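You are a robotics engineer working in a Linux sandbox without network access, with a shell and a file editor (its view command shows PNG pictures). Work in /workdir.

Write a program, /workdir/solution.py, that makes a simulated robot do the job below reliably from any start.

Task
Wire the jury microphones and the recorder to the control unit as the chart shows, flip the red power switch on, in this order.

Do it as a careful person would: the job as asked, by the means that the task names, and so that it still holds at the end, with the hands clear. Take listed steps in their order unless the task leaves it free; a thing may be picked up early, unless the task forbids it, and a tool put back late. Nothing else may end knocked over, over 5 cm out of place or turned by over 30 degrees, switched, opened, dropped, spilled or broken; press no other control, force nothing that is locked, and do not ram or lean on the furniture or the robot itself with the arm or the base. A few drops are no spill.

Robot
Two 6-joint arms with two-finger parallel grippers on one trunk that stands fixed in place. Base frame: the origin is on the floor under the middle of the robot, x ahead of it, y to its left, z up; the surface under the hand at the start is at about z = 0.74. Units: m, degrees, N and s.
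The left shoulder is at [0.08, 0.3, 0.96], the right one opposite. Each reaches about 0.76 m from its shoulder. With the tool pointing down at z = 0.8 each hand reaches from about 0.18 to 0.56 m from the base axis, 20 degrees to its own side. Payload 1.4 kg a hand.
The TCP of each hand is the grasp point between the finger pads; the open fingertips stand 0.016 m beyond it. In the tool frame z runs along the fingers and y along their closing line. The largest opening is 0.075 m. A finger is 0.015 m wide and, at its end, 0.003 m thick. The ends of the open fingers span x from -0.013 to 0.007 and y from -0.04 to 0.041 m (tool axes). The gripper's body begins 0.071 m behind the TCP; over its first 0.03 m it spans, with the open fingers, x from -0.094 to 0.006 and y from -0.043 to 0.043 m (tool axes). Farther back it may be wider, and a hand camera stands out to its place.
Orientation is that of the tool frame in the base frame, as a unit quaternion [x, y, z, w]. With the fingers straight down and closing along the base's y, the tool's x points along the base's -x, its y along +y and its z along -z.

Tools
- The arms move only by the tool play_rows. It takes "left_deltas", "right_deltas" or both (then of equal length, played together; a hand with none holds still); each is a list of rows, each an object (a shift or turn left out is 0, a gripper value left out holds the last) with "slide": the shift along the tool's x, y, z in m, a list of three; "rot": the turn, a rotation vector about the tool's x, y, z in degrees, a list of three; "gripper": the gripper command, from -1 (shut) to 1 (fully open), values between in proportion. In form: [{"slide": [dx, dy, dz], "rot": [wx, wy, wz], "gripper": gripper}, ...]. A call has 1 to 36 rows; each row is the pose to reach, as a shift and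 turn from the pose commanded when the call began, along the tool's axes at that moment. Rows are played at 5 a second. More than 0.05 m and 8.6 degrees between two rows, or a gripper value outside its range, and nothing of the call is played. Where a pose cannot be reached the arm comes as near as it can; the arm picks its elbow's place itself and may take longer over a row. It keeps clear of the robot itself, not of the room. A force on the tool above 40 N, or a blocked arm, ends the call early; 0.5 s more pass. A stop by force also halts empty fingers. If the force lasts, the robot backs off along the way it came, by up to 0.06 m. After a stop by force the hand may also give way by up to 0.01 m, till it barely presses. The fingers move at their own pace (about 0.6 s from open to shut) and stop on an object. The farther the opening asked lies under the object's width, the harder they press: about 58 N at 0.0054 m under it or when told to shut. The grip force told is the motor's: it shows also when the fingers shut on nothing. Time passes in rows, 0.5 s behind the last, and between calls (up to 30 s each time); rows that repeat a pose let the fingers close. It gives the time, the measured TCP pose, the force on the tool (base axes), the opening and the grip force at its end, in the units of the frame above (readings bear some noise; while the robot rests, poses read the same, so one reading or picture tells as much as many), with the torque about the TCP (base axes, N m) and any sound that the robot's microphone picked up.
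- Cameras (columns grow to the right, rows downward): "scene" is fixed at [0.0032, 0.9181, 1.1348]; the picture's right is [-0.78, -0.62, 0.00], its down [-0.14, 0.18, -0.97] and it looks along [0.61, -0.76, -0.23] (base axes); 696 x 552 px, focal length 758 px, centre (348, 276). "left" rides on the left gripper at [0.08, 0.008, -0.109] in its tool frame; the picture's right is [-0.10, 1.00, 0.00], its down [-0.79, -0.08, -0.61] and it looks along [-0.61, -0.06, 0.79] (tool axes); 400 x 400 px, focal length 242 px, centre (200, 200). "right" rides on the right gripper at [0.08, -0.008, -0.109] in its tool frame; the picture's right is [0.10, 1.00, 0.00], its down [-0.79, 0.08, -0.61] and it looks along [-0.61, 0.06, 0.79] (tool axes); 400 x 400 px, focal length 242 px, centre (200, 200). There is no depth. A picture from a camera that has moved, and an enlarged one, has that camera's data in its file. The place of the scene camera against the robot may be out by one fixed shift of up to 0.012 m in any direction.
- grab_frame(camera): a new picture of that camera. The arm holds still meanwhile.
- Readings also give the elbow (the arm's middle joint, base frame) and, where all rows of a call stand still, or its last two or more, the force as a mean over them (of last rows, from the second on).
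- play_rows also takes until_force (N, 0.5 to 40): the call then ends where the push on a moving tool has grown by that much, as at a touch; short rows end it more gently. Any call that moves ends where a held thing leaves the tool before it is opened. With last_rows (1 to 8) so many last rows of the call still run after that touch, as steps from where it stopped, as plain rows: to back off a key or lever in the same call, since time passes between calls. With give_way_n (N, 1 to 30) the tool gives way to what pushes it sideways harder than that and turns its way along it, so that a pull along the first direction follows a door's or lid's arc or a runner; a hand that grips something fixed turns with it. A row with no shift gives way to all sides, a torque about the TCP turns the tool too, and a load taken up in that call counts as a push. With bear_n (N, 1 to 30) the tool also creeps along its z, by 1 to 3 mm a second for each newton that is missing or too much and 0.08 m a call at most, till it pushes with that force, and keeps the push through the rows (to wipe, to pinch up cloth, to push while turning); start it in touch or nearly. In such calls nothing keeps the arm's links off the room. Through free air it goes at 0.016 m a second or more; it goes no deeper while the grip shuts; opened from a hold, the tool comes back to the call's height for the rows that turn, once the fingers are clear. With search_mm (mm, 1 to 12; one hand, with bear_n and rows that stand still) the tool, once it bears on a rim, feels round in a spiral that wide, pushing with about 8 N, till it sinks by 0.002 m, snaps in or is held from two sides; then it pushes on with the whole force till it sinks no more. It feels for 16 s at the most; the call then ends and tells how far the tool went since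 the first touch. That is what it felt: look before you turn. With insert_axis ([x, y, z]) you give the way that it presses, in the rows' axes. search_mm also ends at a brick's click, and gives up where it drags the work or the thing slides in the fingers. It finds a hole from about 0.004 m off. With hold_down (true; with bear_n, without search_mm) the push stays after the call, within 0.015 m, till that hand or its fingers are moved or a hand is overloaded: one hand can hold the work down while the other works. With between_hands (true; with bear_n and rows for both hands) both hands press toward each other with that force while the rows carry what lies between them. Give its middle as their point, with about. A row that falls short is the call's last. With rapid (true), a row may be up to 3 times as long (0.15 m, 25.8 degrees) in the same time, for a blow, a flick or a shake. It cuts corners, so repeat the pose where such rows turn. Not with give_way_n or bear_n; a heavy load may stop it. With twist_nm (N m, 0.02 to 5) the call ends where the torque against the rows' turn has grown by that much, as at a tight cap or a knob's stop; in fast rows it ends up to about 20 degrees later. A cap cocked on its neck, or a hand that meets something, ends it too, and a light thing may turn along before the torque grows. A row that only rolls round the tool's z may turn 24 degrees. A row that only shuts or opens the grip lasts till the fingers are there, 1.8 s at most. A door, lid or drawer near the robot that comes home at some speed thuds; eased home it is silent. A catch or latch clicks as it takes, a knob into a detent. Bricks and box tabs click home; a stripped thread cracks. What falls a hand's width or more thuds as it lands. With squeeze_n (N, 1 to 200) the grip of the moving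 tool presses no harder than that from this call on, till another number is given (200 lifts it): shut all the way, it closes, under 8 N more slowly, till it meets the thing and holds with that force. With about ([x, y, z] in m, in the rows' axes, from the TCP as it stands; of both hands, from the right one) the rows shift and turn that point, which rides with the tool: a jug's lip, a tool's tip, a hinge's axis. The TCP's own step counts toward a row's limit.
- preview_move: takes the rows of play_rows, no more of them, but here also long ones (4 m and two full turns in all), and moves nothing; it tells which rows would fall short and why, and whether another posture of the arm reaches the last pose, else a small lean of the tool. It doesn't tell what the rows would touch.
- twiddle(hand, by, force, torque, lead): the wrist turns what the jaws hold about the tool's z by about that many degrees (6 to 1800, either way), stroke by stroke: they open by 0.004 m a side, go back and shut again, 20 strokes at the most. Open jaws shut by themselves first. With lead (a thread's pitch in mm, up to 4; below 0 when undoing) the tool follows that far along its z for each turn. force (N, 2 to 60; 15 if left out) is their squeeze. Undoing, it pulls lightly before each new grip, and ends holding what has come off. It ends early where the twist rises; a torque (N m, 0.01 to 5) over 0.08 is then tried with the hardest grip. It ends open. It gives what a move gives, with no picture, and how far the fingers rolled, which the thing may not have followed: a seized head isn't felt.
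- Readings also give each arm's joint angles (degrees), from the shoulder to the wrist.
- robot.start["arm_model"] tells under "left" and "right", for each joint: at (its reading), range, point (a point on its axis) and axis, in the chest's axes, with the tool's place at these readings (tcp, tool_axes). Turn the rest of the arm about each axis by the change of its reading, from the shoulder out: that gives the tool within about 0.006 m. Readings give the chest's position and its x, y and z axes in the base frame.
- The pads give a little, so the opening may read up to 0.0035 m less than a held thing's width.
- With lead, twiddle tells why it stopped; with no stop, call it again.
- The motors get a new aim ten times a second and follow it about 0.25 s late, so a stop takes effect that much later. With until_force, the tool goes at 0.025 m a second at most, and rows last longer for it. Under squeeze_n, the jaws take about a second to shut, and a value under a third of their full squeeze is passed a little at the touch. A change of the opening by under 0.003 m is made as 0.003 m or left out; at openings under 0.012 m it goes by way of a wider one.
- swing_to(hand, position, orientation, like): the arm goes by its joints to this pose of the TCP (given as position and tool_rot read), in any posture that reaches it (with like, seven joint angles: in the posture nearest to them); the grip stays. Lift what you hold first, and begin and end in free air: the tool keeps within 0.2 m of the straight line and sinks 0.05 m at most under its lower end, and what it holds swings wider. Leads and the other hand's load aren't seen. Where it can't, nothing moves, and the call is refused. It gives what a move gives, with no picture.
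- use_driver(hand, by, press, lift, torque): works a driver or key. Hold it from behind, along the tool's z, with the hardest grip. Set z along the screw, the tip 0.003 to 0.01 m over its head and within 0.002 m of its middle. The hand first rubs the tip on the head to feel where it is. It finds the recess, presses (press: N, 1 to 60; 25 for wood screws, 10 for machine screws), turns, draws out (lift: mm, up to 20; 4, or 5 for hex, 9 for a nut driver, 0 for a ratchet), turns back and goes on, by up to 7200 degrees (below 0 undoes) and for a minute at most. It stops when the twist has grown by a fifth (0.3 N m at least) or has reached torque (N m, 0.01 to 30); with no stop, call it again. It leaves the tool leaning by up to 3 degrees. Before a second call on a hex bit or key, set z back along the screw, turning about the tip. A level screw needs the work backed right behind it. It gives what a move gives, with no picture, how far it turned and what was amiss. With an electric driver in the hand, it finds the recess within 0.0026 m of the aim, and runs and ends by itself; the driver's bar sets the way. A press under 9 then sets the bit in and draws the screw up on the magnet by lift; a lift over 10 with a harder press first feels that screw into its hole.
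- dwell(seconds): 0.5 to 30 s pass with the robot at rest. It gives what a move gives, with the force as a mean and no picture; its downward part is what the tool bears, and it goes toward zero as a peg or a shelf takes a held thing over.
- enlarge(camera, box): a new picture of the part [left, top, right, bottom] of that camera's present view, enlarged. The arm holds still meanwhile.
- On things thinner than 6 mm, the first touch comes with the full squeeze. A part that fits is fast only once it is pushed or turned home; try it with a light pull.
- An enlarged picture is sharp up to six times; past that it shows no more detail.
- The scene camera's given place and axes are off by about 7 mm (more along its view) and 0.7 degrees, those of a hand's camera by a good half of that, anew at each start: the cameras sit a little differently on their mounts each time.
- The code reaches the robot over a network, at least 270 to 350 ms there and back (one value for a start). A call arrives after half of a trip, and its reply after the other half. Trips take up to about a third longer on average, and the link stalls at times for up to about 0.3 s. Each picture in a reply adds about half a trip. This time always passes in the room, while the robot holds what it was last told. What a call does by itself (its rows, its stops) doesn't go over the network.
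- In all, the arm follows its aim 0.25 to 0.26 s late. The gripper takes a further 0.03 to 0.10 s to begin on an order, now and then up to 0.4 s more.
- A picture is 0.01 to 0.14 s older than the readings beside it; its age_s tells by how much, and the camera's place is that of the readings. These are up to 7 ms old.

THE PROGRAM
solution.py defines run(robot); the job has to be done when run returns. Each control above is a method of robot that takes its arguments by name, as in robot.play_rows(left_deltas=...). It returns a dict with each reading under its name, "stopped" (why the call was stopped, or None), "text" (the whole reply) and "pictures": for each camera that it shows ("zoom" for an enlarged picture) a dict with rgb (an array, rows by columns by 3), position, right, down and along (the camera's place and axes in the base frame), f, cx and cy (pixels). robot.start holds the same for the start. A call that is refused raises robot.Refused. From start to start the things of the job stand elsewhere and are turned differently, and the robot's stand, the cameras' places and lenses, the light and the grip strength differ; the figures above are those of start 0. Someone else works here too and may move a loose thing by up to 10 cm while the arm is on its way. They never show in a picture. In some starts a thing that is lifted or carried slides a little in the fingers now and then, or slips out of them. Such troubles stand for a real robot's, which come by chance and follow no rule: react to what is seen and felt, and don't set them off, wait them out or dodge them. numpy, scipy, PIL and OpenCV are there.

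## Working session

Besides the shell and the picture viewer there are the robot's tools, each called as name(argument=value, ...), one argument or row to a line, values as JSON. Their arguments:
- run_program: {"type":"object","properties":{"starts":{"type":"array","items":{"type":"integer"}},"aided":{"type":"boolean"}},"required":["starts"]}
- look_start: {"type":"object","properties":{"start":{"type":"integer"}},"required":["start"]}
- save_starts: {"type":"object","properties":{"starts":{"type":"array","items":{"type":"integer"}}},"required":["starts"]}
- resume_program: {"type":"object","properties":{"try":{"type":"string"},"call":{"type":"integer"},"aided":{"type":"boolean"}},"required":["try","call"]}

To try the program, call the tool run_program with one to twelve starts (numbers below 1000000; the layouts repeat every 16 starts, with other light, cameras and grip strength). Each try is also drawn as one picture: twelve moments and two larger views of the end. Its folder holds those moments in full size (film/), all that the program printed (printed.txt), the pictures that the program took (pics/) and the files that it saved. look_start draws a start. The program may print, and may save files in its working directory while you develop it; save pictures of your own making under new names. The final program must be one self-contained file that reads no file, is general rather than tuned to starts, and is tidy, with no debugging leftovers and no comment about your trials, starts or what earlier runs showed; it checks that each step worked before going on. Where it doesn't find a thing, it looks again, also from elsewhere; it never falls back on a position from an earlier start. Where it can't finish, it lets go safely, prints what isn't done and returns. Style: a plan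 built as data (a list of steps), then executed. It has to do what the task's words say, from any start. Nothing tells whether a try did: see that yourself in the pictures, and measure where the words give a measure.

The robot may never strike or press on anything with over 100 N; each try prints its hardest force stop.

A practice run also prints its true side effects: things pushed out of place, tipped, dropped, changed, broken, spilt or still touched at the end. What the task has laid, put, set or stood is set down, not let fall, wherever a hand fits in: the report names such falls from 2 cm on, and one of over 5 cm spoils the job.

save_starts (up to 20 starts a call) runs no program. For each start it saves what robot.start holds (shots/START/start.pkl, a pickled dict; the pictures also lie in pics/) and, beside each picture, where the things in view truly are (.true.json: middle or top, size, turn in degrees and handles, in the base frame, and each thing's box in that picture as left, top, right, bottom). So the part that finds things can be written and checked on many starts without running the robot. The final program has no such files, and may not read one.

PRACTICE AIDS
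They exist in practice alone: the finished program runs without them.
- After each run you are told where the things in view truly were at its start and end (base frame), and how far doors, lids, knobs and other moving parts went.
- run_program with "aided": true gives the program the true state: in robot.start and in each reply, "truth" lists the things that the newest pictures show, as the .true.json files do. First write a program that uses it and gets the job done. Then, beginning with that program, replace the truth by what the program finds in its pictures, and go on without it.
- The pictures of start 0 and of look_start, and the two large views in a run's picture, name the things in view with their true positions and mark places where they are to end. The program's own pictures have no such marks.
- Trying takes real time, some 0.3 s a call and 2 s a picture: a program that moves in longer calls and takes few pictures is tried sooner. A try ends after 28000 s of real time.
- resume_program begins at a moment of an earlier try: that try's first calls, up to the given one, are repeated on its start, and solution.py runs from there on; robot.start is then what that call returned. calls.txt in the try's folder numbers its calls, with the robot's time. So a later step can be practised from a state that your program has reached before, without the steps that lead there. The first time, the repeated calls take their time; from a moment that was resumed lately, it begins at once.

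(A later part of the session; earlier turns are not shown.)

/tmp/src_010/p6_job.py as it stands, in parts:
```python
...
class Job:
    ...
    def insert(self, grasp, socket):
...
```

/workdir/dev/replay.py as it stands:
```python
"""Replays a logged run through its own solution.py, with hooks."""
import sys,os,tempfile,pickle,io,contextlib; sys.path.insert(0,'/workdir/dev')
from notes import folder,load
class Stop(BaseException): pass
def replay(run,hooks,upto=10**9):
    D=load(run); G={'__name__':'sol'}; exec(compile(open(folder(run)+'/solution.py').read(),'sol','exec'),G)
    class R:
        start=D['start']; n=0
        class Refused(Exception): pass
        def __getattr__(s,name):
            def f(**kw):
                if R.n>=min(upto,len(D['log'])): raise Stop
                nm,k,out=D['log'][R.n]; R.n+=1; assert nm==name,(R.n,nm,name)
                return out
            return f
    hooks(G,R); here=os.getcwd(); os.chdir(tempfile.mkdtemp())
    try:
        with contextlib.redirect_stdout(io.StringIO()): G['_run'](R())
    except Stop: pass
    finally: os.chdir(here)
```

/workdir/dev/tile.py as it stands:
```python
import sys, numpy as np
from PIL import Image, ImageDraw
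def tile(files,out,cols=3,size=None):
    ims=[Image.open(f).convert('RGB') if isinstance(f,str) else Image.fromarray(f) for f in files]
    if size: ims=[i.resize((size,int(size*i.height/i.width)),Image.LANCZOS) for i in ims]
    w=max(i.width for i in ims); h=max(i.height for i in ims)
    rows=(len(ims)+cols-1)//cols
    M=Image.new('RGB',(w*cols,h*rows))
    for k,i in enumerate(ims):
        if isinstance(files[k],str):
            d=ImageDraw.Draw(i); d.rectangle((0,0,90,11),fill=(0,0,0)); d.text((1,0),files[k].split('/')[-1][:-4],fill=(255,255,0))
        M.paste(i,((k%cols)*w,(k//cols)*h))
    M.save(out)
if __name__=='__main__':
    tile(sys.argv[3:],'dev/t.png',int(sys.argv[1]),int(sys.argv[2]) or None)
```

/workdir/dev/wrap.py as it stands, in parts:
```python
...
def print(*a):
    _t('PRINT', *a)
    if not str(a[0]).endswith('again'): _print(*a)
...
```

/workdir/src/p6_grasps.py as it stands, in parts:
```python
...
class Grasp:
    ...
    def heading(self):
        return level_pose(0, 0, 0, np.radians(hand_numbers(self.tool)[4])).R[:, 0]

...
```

View /workdir/dev/t.png

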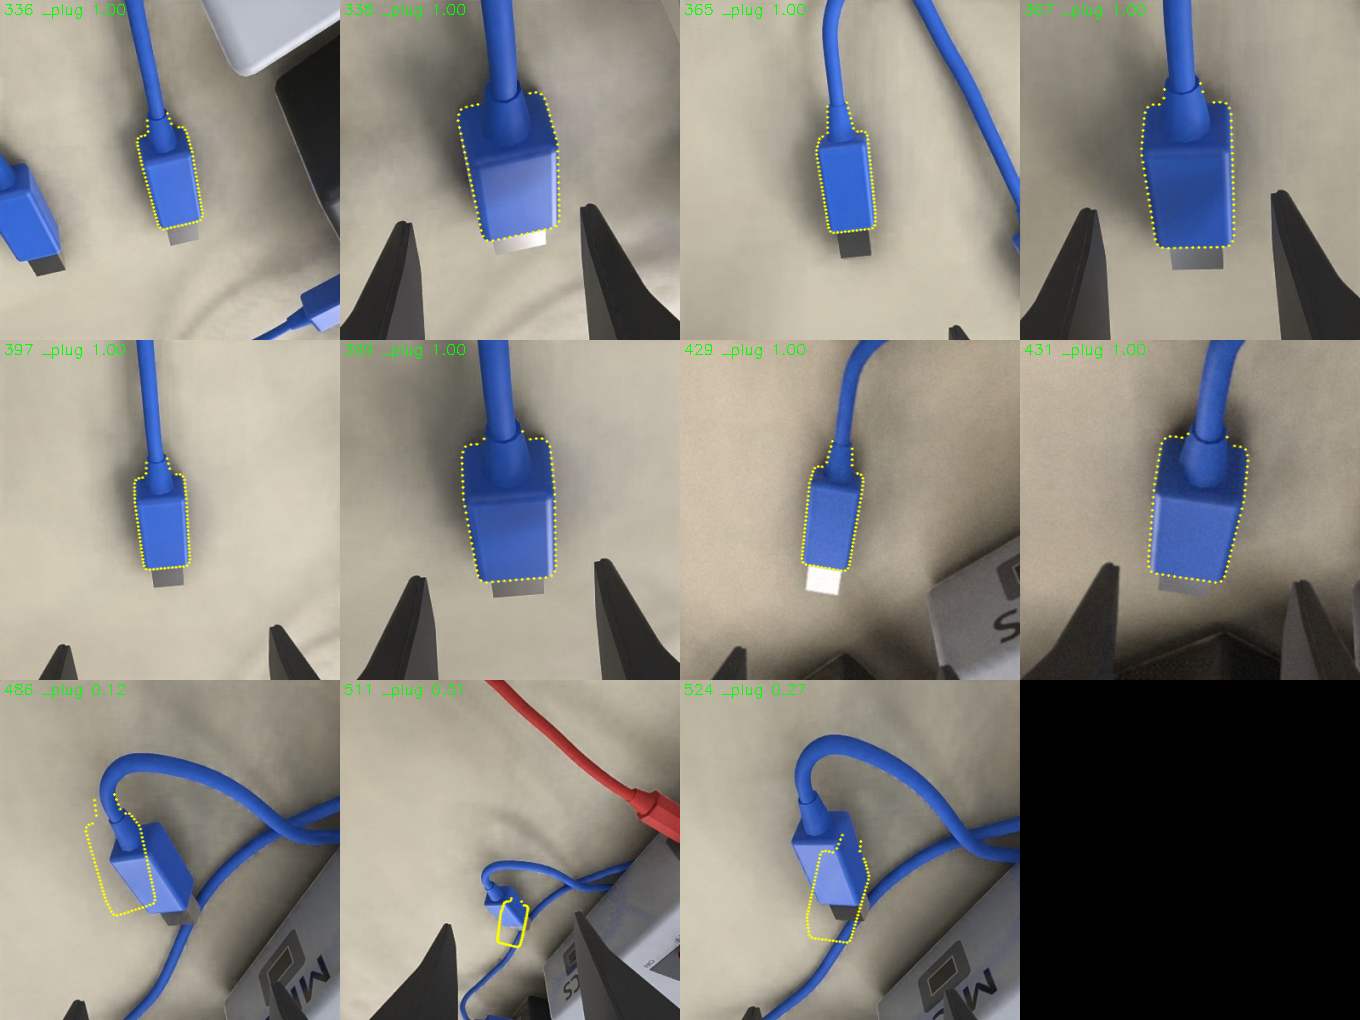

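```bash
cd /workdir && export OMP_NUM_THREADS=1 OPENBLAS_NUM_THREADS=1 && grep -h "out of reach" runs/0{23,24,25}_*/trace.txt | cut -c1-260 | sed 's/hand out of reach, approached as far as the arm can//' | head -14; cat > dev/a.py <<'EOF'
import sys; sys.path.insert(0,'/workdir/dev')
from replay import *
import numpy as np, cv2, itertools
np.set_printoptions(suppress=True,precision=1,linewidth=200)
OUT=[]
def hooks(G,R):
    A=G['Arm']; pl=A.play
    def a(arm,cmds,*x,**k):
        o=pl(arm,cmds,*x,**k)
        if R.n>=593: OUT.append('%d cmd %s read %s true %s lag %.2f err %s'%(R.n,G['hand_numbers'](cmds[-1])*[1e3,1e3,1e3,1,1,1],G['hand_numbers'](arm.read_tool)*[1e3,1e3,1e3,1,1,1],G['hand_numbers'](arm.tool)*[1e3,1e3,1e3,1,1,1],np.degrees(arm.lag),np.r_[np.degrees(arm.errors[:9]),arm.errors[9:]*1e3] if R.n==593 else ''))
        return o
    A.play=a
replay('25:36',hooks); print('\n'.join(OUT))
EOF
python dev/a.py; python dev/notes.py 25:36 2 400 knob
```

```text
[604 1103s]    !! ["left : row 3 (row 3: the arm can't take that pose from this posture; short by 0.004 m and 0.0 degrees)"]
[337 550s]    !! ['left : row 1 (row 1: joint 6 at its end (1 is at the shoulder); short by 0.009 m and 0.0 degrees)']
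[344 600s]    !! ["left : row 1 (row 1: the arm can't take that pose from this posture; short by 0.009 m and 4.0 degrees)"]
[345 601s]    !! ["left : row 1 (row 1: the arm can't take that pose from this posture; short by 0.004 m and 4.0 degrees)"]
[498 878s]    !! ["left : row 15 (row 15: the arm can't take that pose from this posture; short by 0.004 m and 1.0 degrees)"]
[549 979s]    !! ["left : row 15 (row 15: the arm can't take that pose from this posture; short by 0.005 m and 1.0 degrees)"]
[574 1030s]    !! ["left : row 15 (row 15: the arm can't take that pose from this posture; short by 0.003 m and 0.0 degrees)"]
593 cmd [284.9 190.9 996.7  10.2   0.1   3.2] read [285.  189.4 997.9  10.5  -0.3   2.1] true [ 288.7  178.7 1001.3   12.4   -0.4   -1.1] lag 0.17 err [ 0.2 -0.1 -0.  -2.5 -2.6  0.1 -0.3 -0.5 -0.1 -2.5  1.2  2.6]
596 cmd [584.3 219.6 881.4  15.2  -0.8   2.6] read [582.2 224.1 880.3  15.3  -0.4   3.3] true [588.7 212.6 884.8  18.1  -1.1   0.7] lag -0.17 err 
598 cmd [573.5 241.6 840.1  17.1  -0.7   2.5] read [572.5 246.3 837.3  16.8  -0.    3.1] true [579.6 235.3 842.1  19.7  -0.8   0.6] lag -0.17 err 
599 cmd [573.5 236.3 816.5  17.2  -1.4   2.2] read [572.5 243.1 826.   17.   -0.7   3.1] true [579.9 234.9 830.7  19.9  -1.1   0.6] lag 0.17 err 
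600 cmd [573.5 236.3 816.5  17.2  -1.4   2.2] read [574.5 233.4 825.4  18.   -1.5   0.8] true [581.8 225.2 830.6  21.   -2.1  -1.7] lag 0.17 err 
601 cmd [573.5 236.3 816.5  17.2  -1.4   2.2] read [574.5 233.4 825.4  18.   -1.5   0.8] true [581.8 225.2 830.6  21.   -2.1  -1.7] lag 0.16 err 
602 cmd [573.5 236.3 816.5  17.2  -1.4   2.2] read [574.7 240.4 825.1  17.8  -0.9   2.1] true [581.7 229.3 830.2  20.7  -1.8  -0.3] lag -0.17 err 
603 cmd [574.7 240.6 855.   17.8  -0.9   2.1] read [573.6 243.7 851.1  17.5  -0.7   2.5] true [580.6 232.6 856.1  20.4  -1.5   0.1] lag -0.17 err 
604 cmd [583.8 216.6 881.4  15.2  -1.1   2.6] read [583.  220.6 882.7  16.   -1.4   2.7] true [589.9 212.1 887.3  18.8  -1.8   0.2] lag 0.17 err 
605 cmd [289.6 365.1 946.3  11.3   0.6   1.5] read [290.3 364.4 946.7  11.2   1.2   2.1] true [300.5 359.2 950.2  14.9   0.7   0.5] lag -0.17 err 
```

```bash
cd /workdir && wc -l src/* && cat src/p1* src/p3*
```

```text
   146 src/p1_geometry.py
   210 src/p2_pictures.py
   218 src/p3_arm.py
   326 src/p4_boxes.py
   262 src/p5_plugs.py
   229 src/p6_grasps.py
   613 src/p7_job.py
    35 src/p8_plan.py
  2039 total
"""Wire the jury microphones and the recorder to the control unit, then switch it on.

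The hand cameras do all the measuring. The printed socket plates serve as
targets for finding the boxes and for calibrating the arms; each plug is
measured on the table and again in the fingers, and is lined up with its socket
in one and the same picture before it is pushed home.
"""
import functools
import itertools
import re
from dataclasses import dataclass

import cv2
import numpy as np
from scipy import ndimage
from scipy.spatial.transform import Rotation

MM = 0.001
TABLE = 0.74
UP = np.array([0.0, 0.0, 1.0])


class Trouble(Exception):
    """Something didn't work out; it may be tried again."""


# ------------------------------------------------------------------ geometry

def turn(vector):
    """The rotation matrix of a rotation vector in radians."""
    return cv2.Rodrigues(np.asarray(vector, float))[0]


def turn_vector(matrix):
    return Rotation.from_matrix(matrix).as_rotvec()


def unit(vectors):
    return vectors / np.maximum(np.linalg.norm(vectors, axis=-1, keepdims=True), 1e-12)


def wrap(angle):
    return (angle + np.pi) % (2 * np.pi) - np.pi


@dataclass
class Pose:
    R: np.ndarray
    p: np.ndarray

    def __matmul__(self, other):
        return Pose(self.R @ other.R, self.R @ other.p + self.p)

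    def inverse(self):
        return Pose(self.R.T, -self.R.T @ self.p)

    def apply(self, points):
        return np.asarray(points) @ self.R.T + self.p

    def shifted(self, shift):
        """Moved along the outer frame's axes."""
        return Pose(self.R, self.p + shift)

    def advanced(self, x=0.0, y=0.0, z=0.0):
        """Moved along its own axes."""
        return Pose(self.R, self.apply([x, y, z]))

    def nudged(self, twist):
        """Shifted by twist[:3] and turned on the spot by twist[3:]."""
        return Pose(turn(twist[3:]) @ self.R, self.p + twist[:3])

    def toward(self, other, share):
        step = turn_vector(other.R @ self.R.T)
        return self.nudged(share * np.r_[other.p - self.p, step])

    @property
    def yaw(self):
        return np.arctan2(self.R[1, 0], self.R[0, 0])


def level_pose(x, y, z, yaw):
    return Pose(turn(UP * yaw), np.array([x, y, z], float))


def screw(axis, point, angle):
    R = turn(axis * angle)
    return Pose(R, point - R @ point)


def hand_pose(x, y, z, tilt, yaw=0.0, lean=0.0):
    """Fingers down, tilted forward, headed by yaw and leant sideways (degrees)."""
    return Pose(Rotation.from_euler("yxz", [180 - tilt, lean, yaw], degrees=True).as_matrix(), np.array([x, y, z]))


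def hand_numbers(pose):
    """The arguments of hand_pose that give this pose."""
    pitch, lean, yaw = Rotation.from_matrix(pose.R * [-1, 1, -1]).as_euler("yxz", degrees=True)
    return np.r_[pose.p, -pitch, yaw, lean]


def raised(pose, height):
    return pose.shifted(UP * max(0.0, height - pose.p[2]))


def tukey(residuals, limit):
    return np.clip(1 - (residuals / limit) ** 2, 0, None) ** 2


# ---------------------------------------------------------------- the things

SOCKET_HEIGHT = 26 * MM
BOX_HEIGHT = 58 * MM
BOX_DEPTH = 120 * MM
PLATE = np.array([24.15, 21.6]) * MM
SLOT = np.array([13.4, 9.8]) * MM
RING = 8.15 * MM
LABEL_BAND = (14.8 * MM, 27.2 * MM)
LABEL_WIDTH = {"IN": 14.8 * MM, "OUT": 32 * MM, "REC": 29.1 * MM, "MICS": 36.9 * MM}


@dataclass(frozen=True, eq=False)
class BoxKind:
    """A box's front: its width, its shade and its sockets as label: (offset to the left, plug colour)."""
    width: float
    dark: bool
    least_score: float
    sockets: dict


MICROPHONE = BoxKind(125 * MM, True, 0.72, {"IN": (32 * MM, "blue"), "OUT": (-32 * MM, "blue")})
BOXES = {
    "recorder": BoxKind(110 * MM, False, 0.7, {"IN": (0.0, "red")}),
    "control": BoxKind(180 * MM, False, 0.56, {"REC": (50 * MM, "red"), "MICS": (-50 * MM, "blue")}),
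    "microphone 1": MICROPHONE,
    "microphone 2": MICROPHONE,
    "microphone 3": MICROPHONE,
}

CABLE = 400 * MM

OPEN = 75 * MM
TRAVEL_HEIGHT = TABLE + 0.11
FINGERTIP = np.array([7.0, 0.0, 16.0]) * MM
FINGER_PROFILE = np.array([
    # tool z, forward reach (tool -x), thickness
    [16, 8, 2], [-8, 24, 6], [-20, 33, 10], [-36, 58, 19], [-50, 92, 27], [-71, 94, 32]]) * MM


# ---------------------------------------------------------------------- arms

class Arm:
    """One arm: its kinematics, its calibration and its moves, all in true poses."""

    ERROR_SPREAD = np.r_[np.radians([0.7] * 3 + [2.2] * 3 + [0.4] * 3), [3 * MM, 1.5 * MM, 1.5 * MM]]
    STIFFNESS = np.array([300, 300, 300, 12, 12, 12])  # N m per radian, shoulder to wrist
    PLAY = np.radians(0.165)  # the most that the arm lags behind the motor of its upright shoulder joint

    def __init__(self, robot, side):
        self.robot, self.side = robot, side
        self.sign = 1 if side == "left" else -1
        model = robot.start["arm_model"][side]
        self.moving = [j for j, axis in enumerate(model["axis"]) if np.linalg.norm(axis) > 0.5]
        chest = Pose(np.array(robot.start["chest axes"]).T, np.array(robot.start["chest position"]))
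        self.home = np.radians(model["at"])[self.moving]
        self.limits = np.radians(model["range"])[self.moving]
        self.axes = unit(np.array(model["axis"])[self.moving] @ chest.R.T)
        self.points = chest.apply(np.array(model["point"])[self.moving])
        self.home_tool = self.command = self.tool_in(robot.start)
        self.clicked = self.strained = False
        self.pan, self.lag = self.home[0], 0.0
        self.take_readings(robot.start)
        self.given_mount = self.read_tool.inverse() @ camera_pose(robot.start["pictures"][side])
        self.mount = self.given_mount
        self.focal = robot.start["pictures"][side]["f"]
        self.errors = np.zeros(len(self.ERROR_SPREAD))

    def tool_in(self, reply):
        return Pose(Rotation.from_quat(reply[self.side + "_tool_rot"]).as_matrix(), np.array(reply[self.side + "_position"]))

    def take_readings(self, reply):
        self.read_tool = self.tool_in(reply)
        self.joints = np.radians(reply[self.side + "_joint angles"])[self.moving]
        self.gap = reply[self.side + "_finger_gap"]
        pan = self.solve(self.read_tool, self.joints)[0][0]
        self.pan, self.lag = pan, np.clip(self.lag + pan - self.pan, -self.PLAY, self.PLAY)
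        self.listen(reply)

    def listen(self, reply):
        self.clicked |= bool(re.search(r"^heard.*(snap|click)", reply["text"], re.MULTILINE))

    def chain(self, joints):
        """The joints' axes, points on them, and the tool's pose at these angles."""
        moved = Pose(np.eye(3), np.zeros(3))
        axes, points = [], []
        for axis, point, angle in zip(self.axes, self.points, joints - self.home):
            axes.append(moved.R @ axis)
            points.append(moved.apply(point))
            moved = moved @ screw(axis, point, angle)
        return np.array(axes), np.array(points), moved @ self.home_tool

    def solve(self, tool, seed=None):
        """Joint angles for a tool pose, and how far (radians) they stay inside their limits; below 0 if out of reach."""
        joints = (self.home if seed is None else seed).copy()
        for _ in range(40):
            axes, points, now = self.chain(joints)
            miss = np.r_[tool.p - now.p, 0.2 * turn_vector(tool.R @ now.R.T)]
            if np.linalg.norm(miss) < 0.05 * MM:
                return joints, min((joints - self.limits[:, 0]).min(), (self.limits[:, 1] - joints).min())
            slopes = np.hstack([np.cross(axes, now.p - points), 0.2 * axes]).T
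            step = np.linalg.solve(slopes.T @ slopes + 1e-5 * np.eye(6), slopes.T @ miss)
            step *= min(1, 0.5 / np.abs(step).max())
            joints = np.clip(joints + step, self.limits[:, 0] - 0.1, self.limits[:, 1] + 0.1)
        return joints, -1.0

    def error_axes(self, read_tool, joints):
        """The axes about which the true hand is turned from the read one: the joints, and the mount at the fingertips."""
        axes, points, _ = self.chain(joints)
        return np.vstack([axes, read_tool.R.T]), np.vstack([points, [read_tool.apply(FINGERTIP)] * 3])

    def corrected(self, read_tool, joints):
        pose = read_tool
        for axis, point, angle in list(zip(*self.error_axes(read_tool, joints), self.errors))[::-1]:
            pose = screw(axis, point, angle) @ pose
        return pose.shifted(self.errors[9:])

    def error_slopes(self, read_tool, joints, point):
        """How a frame at this point of the hand shifts and turns with each of the arm's errors."""
        axes, points = self.error_axes(read_tool, joints)
        return np.hstack([np.hstack([np.cross(axes, point - points), axes]).T, np.eye(6, 3)])

    def swung(self, pose, angle):
        return screw(self.axes[0], self.points[0], angle) @ pose

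    @property
    def tool(self):
        return self.corrected(self.swung(self.read_tool, -self.lag), self.joints)

    def as_read(self, tool):
        """What the readings will say when the tool is truly at this pose."""
        joints, _ = self.solve(tool, self.joints)
        swing = joints[0] - self.solve(self.tool, self.joints)[0][0]
        read = tool
        for _ in range(2):
            read = read @ self.corrected(read, joints - self.errors[:6]).inverse() @ tool
        return self.swung(read, np.clip(self.lag + 4 * swing, -self.PLAY, self.PLAY))

    def reaches(self, tool):
        seed = self.home.copy()
        seed[-1] = self.sign * np.radians(np.clip(hand_numbers(tool)[4], -100, 100))
        margin = np.radians(3) + np.abs(self.errors[3:6]).max()
        return all(self.solve(pose, seed + self.errors[:6])[1] > margin for pose in (tool, raised(tool, TRAVEL_HEIGHT)))

    def play(self, commands, gap=None, **options):
        """Play commanded poses as rows, with the fingers at this opening. Gives whether all of them ran."""
        for first in range(0, len(commands), 24):
            rows = []
            for pose in commands[first:first + 24]:
                step = self.command.inverse() @ pose
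                rows.append({"slide": step.p.tolist(), "rot": np.degrees(turn_vector(step.R)).tolist()})
                if gap is not None:
                    rows[-1]["gripper"] = float(np.clip(2 * gap / OPEN - 1, -1, 1))
            reply = self.robot.play_rows(**{self.side + "_deltas": rows}, **options)
            self.take_readings(reply)
            if reply["stopped"] or "out of reach" in reply["text"]:
                self.command = self.read_tool
                return False
            self.command = pose
        return True

    def steer(self, *commands, stride=30 * MM, gap=None, **options):
        """Take the command through these poses in straight lines, a stride to a row, and rest at the last."""
        rows, last = [], hand_numbers(self.command)
        for numbers in map(hand_numbers, commands):
            way = numbers - last
            count = int(max(np.linalg.norm(way[:3]) / stride, np.abs(way[3:]).sum() / 8)) + 1
            rows += [hand_pose(*(last + way * (k + 1) / count)) for k in range(count)]
            last = numbers
        return self.play(rows + rows[-1:], gap, **options)

    def move(self, *tools, **options):
        """Go through these true poses."""
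        if not self.steer(*map(self.as_read, tools), **options):
            raise Trouble(f"the {self.side} arm was stopped on its way")

    def travel(self, tool, gap=None):
        """Go to a pose by a way that passes over the boxes."""
        self.command = self.read_tool
        self.move(raised(self.tool, TRAVEL_HEIGHT), raised(tool, TRAVEL_HEIGHT), tool, gap=gap)

    def visit(self, tools, gap):
        """Travel to each of these poses that is within reach, one for each turn of the caller's loop."""
        for tool in filter(self.reaches, tools):
            self.travel(tool, gap)
            yield tool

    def approach(self, *tools, stride=8 * MM):
        """Go through poses nearby, making up for half of what the soft joints have left the hand off its command."""
        slack = self.command.toward(self.read_tool, 0.5).inverse() @ self.command
        if not self.steer(*[self.as_read(tool) @ slack for tool in tools], stride=stride):
            raise Trouble(f"the {self.side} arm was stopped on its way")

    def land(self, *tools):
        """Go through these poses, and come down gently on the last."""
        self.approach(*[tool.shifted(UP * 4 * MM) for tool in tools])
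        self.approach(tools[-1], stride=1.5 * MM)

    def haul(self, *tools):
        """Take a lead through these poses in short steps, and give way if it is caught."""
        way, loaded = [self.tool], self.gap
        for tool in tools:
            last, step = hand_numbers(way[-1]), hand_numbers(tool) - hand_numbers(way[-1])
            count = int(max(np.linalg.norm(step[:3]) / (12 * MM), np.abs(step[3:]).max() / 10)) + 1
            way += [hand_pose(*(last + step * (k + 1) / count)) for k in range(count)]
        done, strain, self.strained = 0, 0.0, False
        while done < len(way) - 1:
            ahead = way[done + 1:done + (4 if strain < 2.5 else 2)]
            self.move(*ahead, stride=15 * MM)
            done += len(ahead)
            strain = np.degrees(np.linalg.norm(turn_vector(self.slack.R)))
            self.strained |= strain > 2.5
            if self.gap < 0.6 * loaded:
                raise Trouble("the lead has slipped out of the fingers")
            if strain > 6:
                self.move(*way[max(0, done - 4):done][::-1], stride=15 * MM)
                raise Trouble("the cable is caught")

    @property
    def slack(self):
        """Where the command lies in the tool's frame."""
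        return self.read_tool.inverse() @ self.command

    def deflections(self, point, force):
        """How far each joint gives when the hand pushes with this force at a point."""
        axes, points, _ = self.chain(self.joints)
        return np.cross(axes, point - points) @ force / self.STIFFNESS

    def yielding(self, point, force):
        """How far the command has to lie beyond the tool, in the tool's frame, to push with this force at a point."""
        return self.chain(self.joints)[2].inverse() @ self.chain(self.joints + self.deflections(point, force))[2]

    def strongest(self, point, direction):
        """The most force that the wrist can exert this way without being taken for blocked."""
        return np.radians(17) / np.abs(self.deflections(point, direction)).max()

    def set_fingers(self, gap):
        self.play([self.command] * 4, gap)

    def zoom(self, box):
        reply = self.robot.enlarge(camera=self.side, box=[int(edge) for edge in box])
        self.listen(reply)
        return reply["pictures"]["zoom"]

    def wide_picture(self):
        """The half of the camera's view that the fingers leave free, enlarged twice."""
        picture = Picture(self.zoom([0, 0, 200, 200]), self)
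        picture.widen(self.zoom([200, 0, 400, 200]))
        return picture

    def close_picture(self, point, width):
        """An enlargement of a field this wide around where this point should be."""
        local = (self.tool @ self.mount).inverse().apply(point)
        size = int(np.clip(self.focal * width / local[2], 68, 240))
        corner = np.clip(self.focal * local[:2] / local[2] + 200 - size / 2, 0, 400 - size).astype(int)
        return Picture(self.zoom([*corner, *(corner + size)]), self)
```

```bash
cd /workdir && cat src/p2* src/p5*
```

```text
# ------------------------------------------------------------------ pictures

class Picture:
    """A hand camera's picture. Its pose is the best estimate of where the camera truly was."""

    def __init__(self, shot, arm):
        self.rgb = shot["rgb"].astype(np.float32)
        self.f = shot["f"]
        self.centre = np.array([shot["cx"], shot["cy"]]) - 0.5
        self.arm = arm
        self.gap = arm.gap
        self.joints = arm.joints.copy()
        self.read_tool = arm.swung(camera_pose(shot) @ arm.given_mount.inverse(), -arm.lag)
        self.pose = arm.corrected(self.read_tool, self.joints) @ arm.mount
        self._channels = {}

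    def widen(self, right_half):
        """Join the neighbouring enlargement on, matching its exposure."""
        seam = np.median((self.rgb[:, -2:].mean(1) + 1) / (right_half["rgb"][:, :2].mean(1) + 1), axis=0)
        self.rgb = np.hstack([self.rgb, right_half["rgb"] * seam.astype(np.float32)])

    @property
    def tool(self):
        return self.pose @ self.arm.mount.inverse()

    def channel(self, name):
        if name not in self._channels:
            r, g, b = cv2.split(self.rgb)
            if name == "free":
                image = self._free_of_hand()
            elif name == "grey":
                image = (r + g + b) / 3
            elif name == "light":
                image = self.rgb.max(2)
            elif name == "blue":
                image = b - r
            elif name == "red":
                image = r - g
            elif name == "is blue":
                image = (b - r > 0.28 * b + 8) & (b > 50)
            elif name == "is red":
                image = (r - np.maximum(g, b) > 0.38 * r + 8) & (r > 45)
            elif name == "is lead":
                image = np.maximum(self.channel("is blue"), self.channel("is red")) * self.channel("free")
            else:
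                leads = self.channel("is blue") * (b > 85) + self.channel("is red") * (r > 60)
                leads = cv2.dilate(leads, np.ones((5, 5)))
                image = self.channel("free") * (leads == 0)
            self._channels[name] = image.astype(np.float32)
        return self._channels[name]

    def _free_of_hand(self):
        mask = np.ones(self.rgb.shape[:2], np.uint8)
        to_camera = self.arm.mount.inverse()
        for part in hand_parts(self.gap, margin=0.6 * MM):
            pixels = self._pixels(to_camera.apply(part))
            cv2.fillConvexPoly(mask, cv2.convexHull(np.round(pixels).astype(np.int32)), 0)
        return mask

    def cover(self, cloud):
        """Take whatever lies behind this convex cloud as hidden."""
        cv2.fillConvexPoly(self.channel("bare"), cv2.convexHull(np.round(self.project(cloud)).astype(np.int32)), 0)

    def mark_plugs(self, point):
        """Make the channel "is plug": the parts of leads near this point that are thicker than a cable."""
        size = 2 * int(3.9 * MM * self.scale(point)) + 1
        disc = cv2.getStructuringElement(cv2.MORPH_ELLIPSE, (size, size))
        self._channels["is plug"] = cv2.morphologyEx(self.channel("is lead"), cv2.MORPH_OPEN, disc)

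    def _pixels(self, local):
        return self.f * local[..., :2] / np.maximum(local[..., 2:], 5 * MM) + self.centre

    def project(self, points):
        return self._pixels((np.asarray(points) - self.pose.p) @ self.pose.R)

    def scale(self, points):
        """Pixels per metre at these points."""
        return self.f / np.maximum((np.asarray(points) - self.pose.p) @ self.pose.R[:, 2], 5 * MM)

    def read(self, name, pixels):
        """A channel's values at these pixels; zero outside the picture."""
        pixels = np.asarray(pixels, np.float32)
        grid = pixels.reshape(len(pixels), -1, 2)
        values = cv2.remap(self.channel(name), grid, None, cv2.INTER_LINEAR)
        return values.reshape(pixels.shape[:-1])

    def sample(self, name, points):
        return self.read(name, self.project(points))

    def on_plane(self, pixels, height):
        rays = np.concatenate([(pixels - self.centre) / self.f, np.ones(pixels.shape[:-1] + (1,))], -1) @ self.pose.R.T
        return self.pose.p + rays * (height - self.pose.p[2]) / np.minimum(rays[..., 2:], -1e-3)

    def slopes(self, points, normals):
        """How far each point's image moves along its pixel normal as the point moves in the room."""
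        local = (points - self.pose.p) @ self.pose.R
        along = -(normals * local[:, :2]).sum(1, keepdims=True) / local[:, 2:]
        return (np.hstack([normals, along]) * self.f / local[:, 2:]) @ self.pose.R.T

    def find_edges(self, name, pixels, normals, reach, sign, length=2.0, mask="free"):
        """Offsets along the normals to the nearest clear edge, and each edge's strength.

        sign is +1 where the channel rises along the normal, -1 where it falls, 0 for a thin light line.
        """
        steps = np.arange(-np.ceil(reach + 2), np.ceil(reach + 2) + 0.1, 0.5)
        tangents = normals[:, ::-1] * [1, -1] * np.reshape(length, (-1, 1))
        grid = (pixels[:, None, None] + steps[:, None, None] * normals[:, None, None]
                + np.linspace(-1, 1, 5)[:, None] * tangents[:, None, None])
        profile = self.read(name, grid).mean(2)
        usable = ndimage.minimum_filter1d(self.read(mask, grid).min(2), 7, axis=1) > 0.99
        sign = np.broadcast_to(sign, len(pixels))[:, None]
        rise = 2 * ndimage.gaussian_filter1d(profile, 2.0, axis=1, order=1, mode="nearest")
        line = -6 * ndimage.gaussian_filter1d(profile, 2.4, axis=1, order=2, mode="nearest")
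        response = np.where(sign == 0, line, rise * sign)
        left, middle, right = response[:, :-2], response[:, 1:-1], response[:, 2:]
        steps = steps[1:-1]
        peak = (middle >= left) & (middle > right) & usable[:, 1:-1] & (np.abs(steps) <= reach)
        merit = np.where(peak, middle * (1 - 0.5 * (steps / reach) ** 2), 0)
        rows, best = np.arange(len(pixels)), merit.argmax(1)
        left, middle, right = left[rows, best], middle[rows, best], right[rows, best]
        offset = steps[best] + 0.25 * np.clip((right - left) / np.maximum(2 * middle - left - right, 1e-6), -1, 1)
        return offset, np.where(merit[rows, best] > 0, middle, 0)

    def edge_normals(self, points, tangents, outwards):
        """Where edge points appear, and the pixel normals that point to their outer side."""
        pixels = self.project(points)
        normals = unit(self.project(points + MM * tangents) - pixels)[:, ::-1] * [1, -1]
        side = ((self.project(points + MM * outwards) - pixels) * normals).sum(1, keepdims=True)
        return pixels, normals * np.where(side < 0, -1, 1)


def camera_pose(shot):
    axes = np.column_stack([shot["right"], shot["down"], shot["along"]])
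    return Pose(Rotation.from_matrix(axes).as_matrix(), np.array(shot["position"], float))


def hand_parts(gap, margin=0.0):
    """The fingers and the gripper's body as convex clouds of points in the tool frame."""
    parts = []
    for side in (-1, 1):
        rings = [[(x, side * (gap / 2 + y), z + margin) for x in (FINGERTIP[0] + margin, -reach)
                  for y in (-margin, thickness + margin)] for z, reach, thickness in FINGER_PROFILE]
        parts += [np.array(low + high) for low, high in zip(rings, rings[1:])]
    parts.append(np.array(list(itertools.product((0.008, -0.094), (-0.05, 0.05), (-0.052, -0.1)))))
    return parts


def masked_match(image, mask, template, visible):
    """Normalised correlation of a template over an image, counting only unmasked pixels."""
    def total(a, b):
        return cv2.matchTemplate(a, b, cv2.TM_CCORR)

    image = (image - image[mask > 0].mean() if mask.any() else image) * mask
    template = template - template.mean()
    ones = np.ones_like(template)
    count = np.maximum(total(mask, ones), 1)
    image_sum, template_sum = total(image, ones), total(mask, template)
    covariance = total(image, template) - image_sum * template_sum / count
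    spread = (np.maximum(total(image * image, ones) - image_sum ** 2 / count, 4 * count)
              * np.maximum(total(mask, template * template) - template_sum ** 2 / count, 1e-3 * count))
    return np.where(count >= visible * template.size, covariance / np.sqrt(spread), 0)


def fit_fingers(picture):
    """Where the camera sits on its hand, from the outlines of the open fingertips; None if they aren't clear."""
    picture.pose = picture.arm.given_mount
    points, tangents, outwards, sides = [], [], [], []
    for side in (-1, 1):
        inner = FINGERTIP + [0, side * picture.gap / 2, 0]
        back = (inner + [0, side * 1.9 * MM, 0], np.array([0, side * 0.175, -1]), side, 4, 22)
        end = (inner, np.array([-1, 0, 0]), -side, 2.5, 10)
        for start, along, facing, near, far in (back, end):
            for distance in np.linspace(near, far, 10):
                points.append(start + along * distance * MM)
                tangents.append(along)
                outwards.append([0, facing, 0])
                sides.append(side)
    points, tangents, outwards, sides = map(np.array, (points, tangents, outwards, sides))

    pixels, normals = picture.edge_normals(points, tangents, outwards)
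    shifts = np.stack(np.meshgrid(np.arange(-70, 71.0), np.arange(-80, 81.0)), -1).reshape(-1, 1, 2)
    found = np.zeros_like(pixels)
    for side in (-1, 1):
        mine = sides == side
        outside, inside = (picture.read("light", pixels[mine] + shifts + way * 2 * normals[mine]) for way in (1, -1))
        contrast = np.clip((outside - inside) / (outside + inside + 20), -0.1, 0.3) * (np.minimum(outside, inside) > 0)
        found[mine] = pixels[mine] + shifts[contrast.mean(1).argmax()]
    for _ in range(5):
        slopes = np.vstack([picture.slopes(points, np.tile(axis, (len(points), 1))) for axis in np.eye(2)])
        misfit = (picture.project(points) - found).T.ravel()
        picture.pose = picture.pose.shifted(np.linalg.lstsq(slopes, misfit, rcond=None)[0])

    picture._channels["free"] = np.ones(picture.rgb.shape[:2], np.float32)
    for reach in (6, 4, 3, 2, 2):
        pixels, normals = picture.edge_normals(points, tangents, outwards)
        offset, strength = picture.find_edges("light", pixels, normals, reach, 1)
        weight = (strength > 5) * tukey(offset, reach + 0.5)
        slopes = picture.slopes(points, normals)
        slopes = np.hstack([-slopes, np.cross(slopes, points - FINGERTIP)])
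        stiffness = np.diag([1e3] * 3 + [0.3 / np.radians(0.4) ** 2] * 3)
        off_given = np.r_[0, 0, 0, turn_vector(picture.pose.R @ picture.arm.given_mount.R.T)]
        step = np.linalg.solve(slopes.T @ (weight[:, None] * slopes) + stiffness,
                               slopes.T @ (weight * offset) - stiffness @ off_given)
        about_tip = Pose(turn(step[3:]), FINGERTIP - turn(step[3:]) @ FINGERTIP + step[:3])
        picture.pose = about_tip @ picture.pose
    agreed = ((strength > 5) & (np.abs(offset) < 1)).reshape(4, -1).mean(1)
    plausible = np.linalg.norm(picture.pose.p - picture.arm.given_mount.p) < 22 * MM
    return picture.pose if agreed.min() >= 0.5 and plausible else None


# --------------------------------------------------------------------- plugs

def ring(x, radius, count=16):
    angles = (np.arange(count) + 0.5) * 2 * np.pi / count
    return np.c_[np.full(count, x), radius * np.cos(angles), radius * np.sin(angles)]


class PlugKind:
    """A plug's shape as convex clouds. Its frame lies in the middle of the body's front, x toward the tip."""

    def __init__(self, colour, length, width, height, rounding, relief, tip):
        self.colour, self.length, self.width, self.height, self.tip = colour, length, width, height, tip[0]
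        self.metal = np.array(list(itertools.product((0, 1), (-0.6, 0.6), (-0.6, 0.6)))) * tip
        if colour == "red":
            radius = (width / 2 - rounding) / np.cos(np.pi / 8)
            core = np.vstack([ring(-rounding, radius, 8), ring(rounding - length, radius, 8)])
        else:
            half = np.array([length, width, height]) / 2 - rounding
            core = np.array(list(itertools.product((-1, 1), repeat=3))) * half - [length / 2, 0, 0]
        ball = unit(np.array([way for way in itertools.product((-1, 0, 1), repeat=3) if any(way)], float))
        self.body = (core[:, None] + rounding * ball).reshape(-1, 3)
        relief_length, thick, thin = relief
        self.tail = length + relief_length
        self.stiff = self.tail + 12 * MM
        self.relief = np.vstack([ring(-length, thick), ring(-self.tail, thin)])
        self.stub = np.vstack([ring(-self.tail, thin), ring(-self.tail - 25 * MM, thin + 2 * MM)])
        self.middle = np.array([-length / 2, 0, 0])


PLUGS = {
    "blue": PlugKind("blue", 30 * MM, 17 * MM, 14 * MM, 1.8 * MM, np.array([11, 4.75, 3]) * MM, np.array([12, 12, 8.4]) * MM),
    "red": PlugKind("red", 30 * MM, 13.5 * MM, 13.5 * MM, 0.3 * MM, np.array([11, 4.75, 3]) * MM, np.array([29, 6.2, 6.2]) * MM),
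}


def hull_of(picture, cloud):
    """The corners of a convex cloud's outline, as points and as pixels."""
    pixels = picture.project(cloud).astype(np.float32)
    order = cv2.convexHull(pixels, returnPoints=False)[:, 0]
    return cloud[order], pixels[order]


def plug_outline(picture, kind, pose):
    """Points along the plug's outline, their pixels and outward pixel normals."""
    hulls = [hull_of(picture, pose.apply(cloud)) for cloud in (kind.body, kind.relief, kind.stub)]
    margin = 0.8 * MM * picture.scale(pose.p)
    outline = []
    for hull, count in zip(hulls, (72, 24)):
        corners, pixels = hull
        sides = np.roll(pixels, -1, 0) - pixels
        lengths = np.linalg.norm(sides, axis=1)
        ends = np.cumsum(lengths)
        for place in (np.arange(count) + 0.5) * ends[-1] / count:
            k = np.searchsorted(ends, place)
            share = 1 - (ends[k] - place) / lengths[k]
            pixel = pixels[k] + share * sides[k]
            if all(other is hull or cv2.pointPolygonTest(other[1], tuple(map(float, pixel)), True) < -margin
                   for other in hulls):
                point = corners[k] + share * (corners[(k + 1) % len(corners)] - corners[k])
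                outline.append(np.r_[point, sides[k, 1] / lengths[k], -sides[k, 0] / lengths[k]])
    points, normals = np.hsplit(np.array(outline), [3])
    return points, picture.project(points), normals


def fit_plug(pictures, kind, prior, spread, start=None, reaches=(3, 3, 2, 1.5, 1, 0.7, 0.7)):
    """Fit a plug's outline, with a prior pose and its spread about the body's middle in the plug's axes.

    Gives the pose and the share of the visible outline that agrees with it.
    """
    pose = start or prior
    axes = np.kron(np.eye(2), prior.R)
    information = axes @ np.diag(np.asarray(spread) ** -2.0) @ axes.T
    for reach in reaches:
        middle = pose.apply(kind.middle)
        total = information.copy()
        pull = information @ np.r_[prior.apply(kind.middle) - middle, turn_vector(prior.R @ pose.R.T)]
        agreed = []
        for picture in pictures:
            scale = picture.scale(middle)
            points, pixels, normals = plug_outline(picture, kind, pose)
            search = max(reach * MM * scale, 1.5)
            offset, strength = picture.find_edges(kind.colour, pixels, normals, search, -1, length=0.5 * MM * scale)
            sigma = 0.4 + 0.15 * MM * scale
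            visible = picture.read("free", pixels + 3 * normals) > 0.99
            found = pixels + offset[:, None] * normals
            inside, outside = (picture.read(kind.colour, found + way * (1.5 + sigma) * normals) for way in (-1, 1))
            usable = visible & (outside < 0.6 * inside)
            weight = usable * np.clip(strength / 6 - 0.5, 0, 1) * tukey(offset, 1.1 * search) / sigma ** 2
            slopes = picture.slopes(points, normals)
            slopes = np.hstack([slopes, np.cross(points - middle, slopes)])
            total += slopes.T @ (weight[:, None] * slopes)
            pull += slopes.T @ (weight * offset)
            agreed += list(((weight > 0) & (np.abs(offset) < 2 * sigma))[visible])
        step = np.linalg.solve(total, pull)
        pose = Pose(pose.R, middle).nudged(step).advanced(*-kind.middle)
    return pose, np.sum(agreed) / max(len(agreed), 20)


def fit_held(picture, kind, held):
    """Fit a plug that the pads have squared up; it may have slid or pivoted between them. Poses in the tool frame."""
    side = np.array([0.0, 1.0, 0.0])
    across = held.R[:, np.abs(held.R[1]).argmax()]
    middle = held.apply(kind.middle) * (1 - side)
    squared = Pose(turn(np.cross(across * np.sign(across[1]), side)) @ held.R, middle).advanced(*-kind.middle)
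    prior = picture.tool @ squared
    on_side = abs(held.R[1, 2]) > 0.7
    shift, angle = np.array([0.25, 3]) * MM, np.radians([4, 0.3])
    spread = np.r_[2.5 * MM, shift[::-1] if on_side else shift, np.radians(1), angle[::-1] if on_side else angle]
    upward = prior.R[:, 1 if on_side else 2]
    fits = [fit_plug([picture], kind, prior, spread, start=prior.shifted(lift * MM * upward)) for lift in (0, 3, -3, 6, -6)]
    pose, agreed = max(fits, key=lambda fit: fit[1])
    return picture.tool.inverse() @ pose, agreed


def slide_outline(picture, kind, pose, reach):
    """Slide the plug's outline over the picture, at its height. Gives the best score and the pose there."""
    _, pixels, normals = plug_outline(picture, kind, pose)
    middle, name = pose.apply(kind.middle), "is " + kind.colour
    pitch = MM * picture.scale(middle)
    steps = np.arange(-reach / MM, reach / MM + 0.1) * pitch
    shifts = np.stack(np.meshgrid(steps, steps), -1).reshape(-1, 1, 2)
    inside, outside = (picture.read(name, pixels + shifts + way * 1.3 * pitch * normals) for way in (-1, 1))
    cable, tip = (picture.read(name, picture.project(pose.apply(np.outer(places, [1, 0, 0]))) + shifts).mean(1)
                  for places in (-kind.tail + np.array([6, 3, 0, -3]) * MM, np.array([8, 10, 12]) * MM))
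    scores = 0.8 * (inside * (1 - 0.7 * outside)).mean(1) + 0.2 * (cable - tip)
    best = picture.on_plane(picture.project(middle) + shifts[scores.argmax(), 0], middle[2])
    return scores.max(), pose.shifted(best - middle)


@dataclass
class Plug:
    """A loose plug as it was last seen."""
    kind: PlugKind
    pose: Pose
    score: float
    anchor: np.ndarray = None  # where its cable is pinned under a box

    @property
    def middle(self):
        return self.pose.apply(self.kind.middle)

    @property
    def roll(self):
        """How far it is rolled from lying flat, in degrees; a round plug lies flat on any side."""
        if self.kind.width == self.kind.height:
            return 0.0
        return np.degrees(wrap(2 * np.arctan2(self.pose.R[2, 1], self.pose.R[2, 2])) / 2)


LYING = np.r_[20 * MM, 20 * MM, 1.5 * MM, np.radians([6, 3, 25])]


def sight_plugs(picture, kind, allowed):
    """The plugs of this kind that lie on the table, at places that the given test allows."""
    mask = (picture.channel("is " + kind.colour) * picture.channel("free")).astype(np.uint8)
    tried, plugs = [], []
    for _ in range(2):
        thickness = cv2.GaussianBlur(cv2.distanceTransform(mask, cv2.DIST_L2, 5), (0, 0), 1.5)
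        rows, columns = np.nonzero((thickness > 2) & (thickness == ndimage.maximum_filter(thickness, 7)))
        middles = picture.on_plane(np.c_[columns, rows].astype(float), TABLE + kind.height / 2)
        radii = thickness[rows, columns] / picture.scale(middles)
        for radius, middle in sorted(zip(radii, middles), key=lambda spot: -spot[0]):
            if radius < 3.8 * MM or not allowed(middle) or any(np.linalg.norm(middle - spot) < 7 * MM for spot in tried):
                continue
            tried.append(middle)
            guesses = [slide_outline(picture, kind, level_pose(*middle, yaw).advanced(*-kind.middle), 10 * MM)
                       for yaw in np.radians(np.arange(0, 360, 12))]
            pose = max(guesses, key=lambda guess: guess[0])[1]
            pose, agreed = fit_plug([picture], kind, pose, LYING, reaches=(2.5, 2, 1.5, 1.5))
            plugs.append(Plug(kind, pose, (slide_outline(picture, kind, pose, MM)[0] + agreed) / 2))
            cv2.fillConvexPoly(mask, np.round(hull_of(picture, pose.apply(kind.body))[1]).astype(np.int32), 0)
    return plugs


def distinct_plugs(plugs, least=0.55):
    kept = []
    for plug in sorted(plugs, key=lambda plug: -plug.score):
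        if plug.score > least and all(np.linalg.norm(plug.middle - other.middle) > 13 * MM for other in kept):
            kept.append(plug)
    return kept


CABLE_HEIGHT = TABLE + 3 * MM
STRIDE = 6 * MM
LEASH = 150 * MM


def cable_start(picture, plug):
    """Where a plug's cable leaves it and its heading there, as complex numbers in the table's plane."""
    points = plug.pose.apply(plug.kind.stub[[0, 16]] * [1, 0, 0])
    here, beyond = picture.on_plane(picture.project(points), CABLE_HEIGHT)
    return complex(*here[:2]), complex(*unit(beyond - here)[:2])


def on_table(places):
    return np.stack([places.real, places.imag, np.full(places.shape, CABLE_HEIGHT)], -1)


def follow_cable(picture, plug, in_open, distance):
    """Follow a plug's cable by a beam search. For each stride, gives the length and the paths with their costs, best first."""
    def miss(places):
        points = on_table(places)
        pixels = picture.project(points)
        other = picture.read("is red" if plug.kind.colour == "blue" else "is blue", pixels)
        shown = picture.read("free", pixels) * (1 - other) * in_open(points)
        return (1 - picture.read("is " + plug.kind.colour, pixels)) * (0.3 + 0.7 * shown)

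    bends = np.radians([-36, -22, -12, -5, 0, 5, 12, 22, 36])
    place, heading = cable_start(picture, plug)
    paths = (place + 1j * heading * np.arange(-1, 2) * MM)[:, None] + [-STRIDE * heading, 0]
    costs = np.zeros(3)
    for length in np.arange(STRIDE, distance, STRIDE):
        steps = np.diff(paths[:, -2:]) * np.exp(1j * bends)
        places = paths[:, -1:] + steps
        costs = costs[:, None] + 2.5 * bends ** 2 + miss(places) + miss(places - steps / 2)
        order = np.argsort(costs, axis=None)
        cells = np.round(places / (2.5 * MM)) + 1e4 * np.round(np.angle(steps) / 0.2)
        keep = order[np.sort(np.unique(cells.ravel()[order], return_index=True)[1])[:1500]]
        paths, costs = np.c_[paths[keep // len(bends)], places.ravel()[keep]], costs.ravel()[keep]
        yield length, paths, costs


def find_anchor(pictures, plug, room):
    """The point a leash's length along a plug's cable, if the cable has run under a box by then."""
    ends = [list(follow_cable(picture, plug, room.in_open, LEASH))[-1] for picture in pictures]
    _, paths, _ = min(ends, key=lambda end: end[2][0])
    points = on_table(paths[0])
    return points[-1] if room.beneath(points).sum() > 2 else None


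def trace_cable(picture, plug, ends, in_open):
    """How badly a lead's length of cable from one plug fits to ending at each of the others."""
    goals, goal_headings = np.array([cable_start(picture, end) for end in ends]).T[:, :, None]
    best = np.full(len(ends), np.inf)
    for length, paths, costs in follow_cable(picture, plug, in_open, 1.25 * CABLE):
        places, headings = paths[:, -1], (paths[:, -1] - paths[:, -2]) / STRIDE
        arrival = (np.abs(places - goals) / (4 * MM)) ** 2 + (np.abs(headings + goal_headings) / 0.5) ** 2
        best = np.minimum(best, (costs + arrival).min(1) + ((length - CABLE) / (18 * MM)) ** 2)
    return best


def side_by_side(one, other):
    """How unlike the two ends of a lead that was laid down in a U these plugs lie."""
    along, across, _ = one.pose.R.T @ (other.middle - one.middle)
    return ((along / (20 * MM)) ** 2 + ((abs(across) - 55 * MM) / (14 * MM)) ** 2
            + (wrap(one.pose.yaw - other.pose.yaw) / 0.3) ** 2)


def pairings(items):
    """All ways to pair these items off; of an odd number, one is paired with itself."""
    if len(items) % 2:
        for spare in items:
            for rest in pairings([item for item in items if item != spare]):
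                yield [(spare, spare)] + rest
    elif not items:
        yield []
    else:
        for mate in items[1:]:
            for rest in pairings([item for item in items[1:] if item != mate]):
                yield [(items[0], mate)] + rest
```

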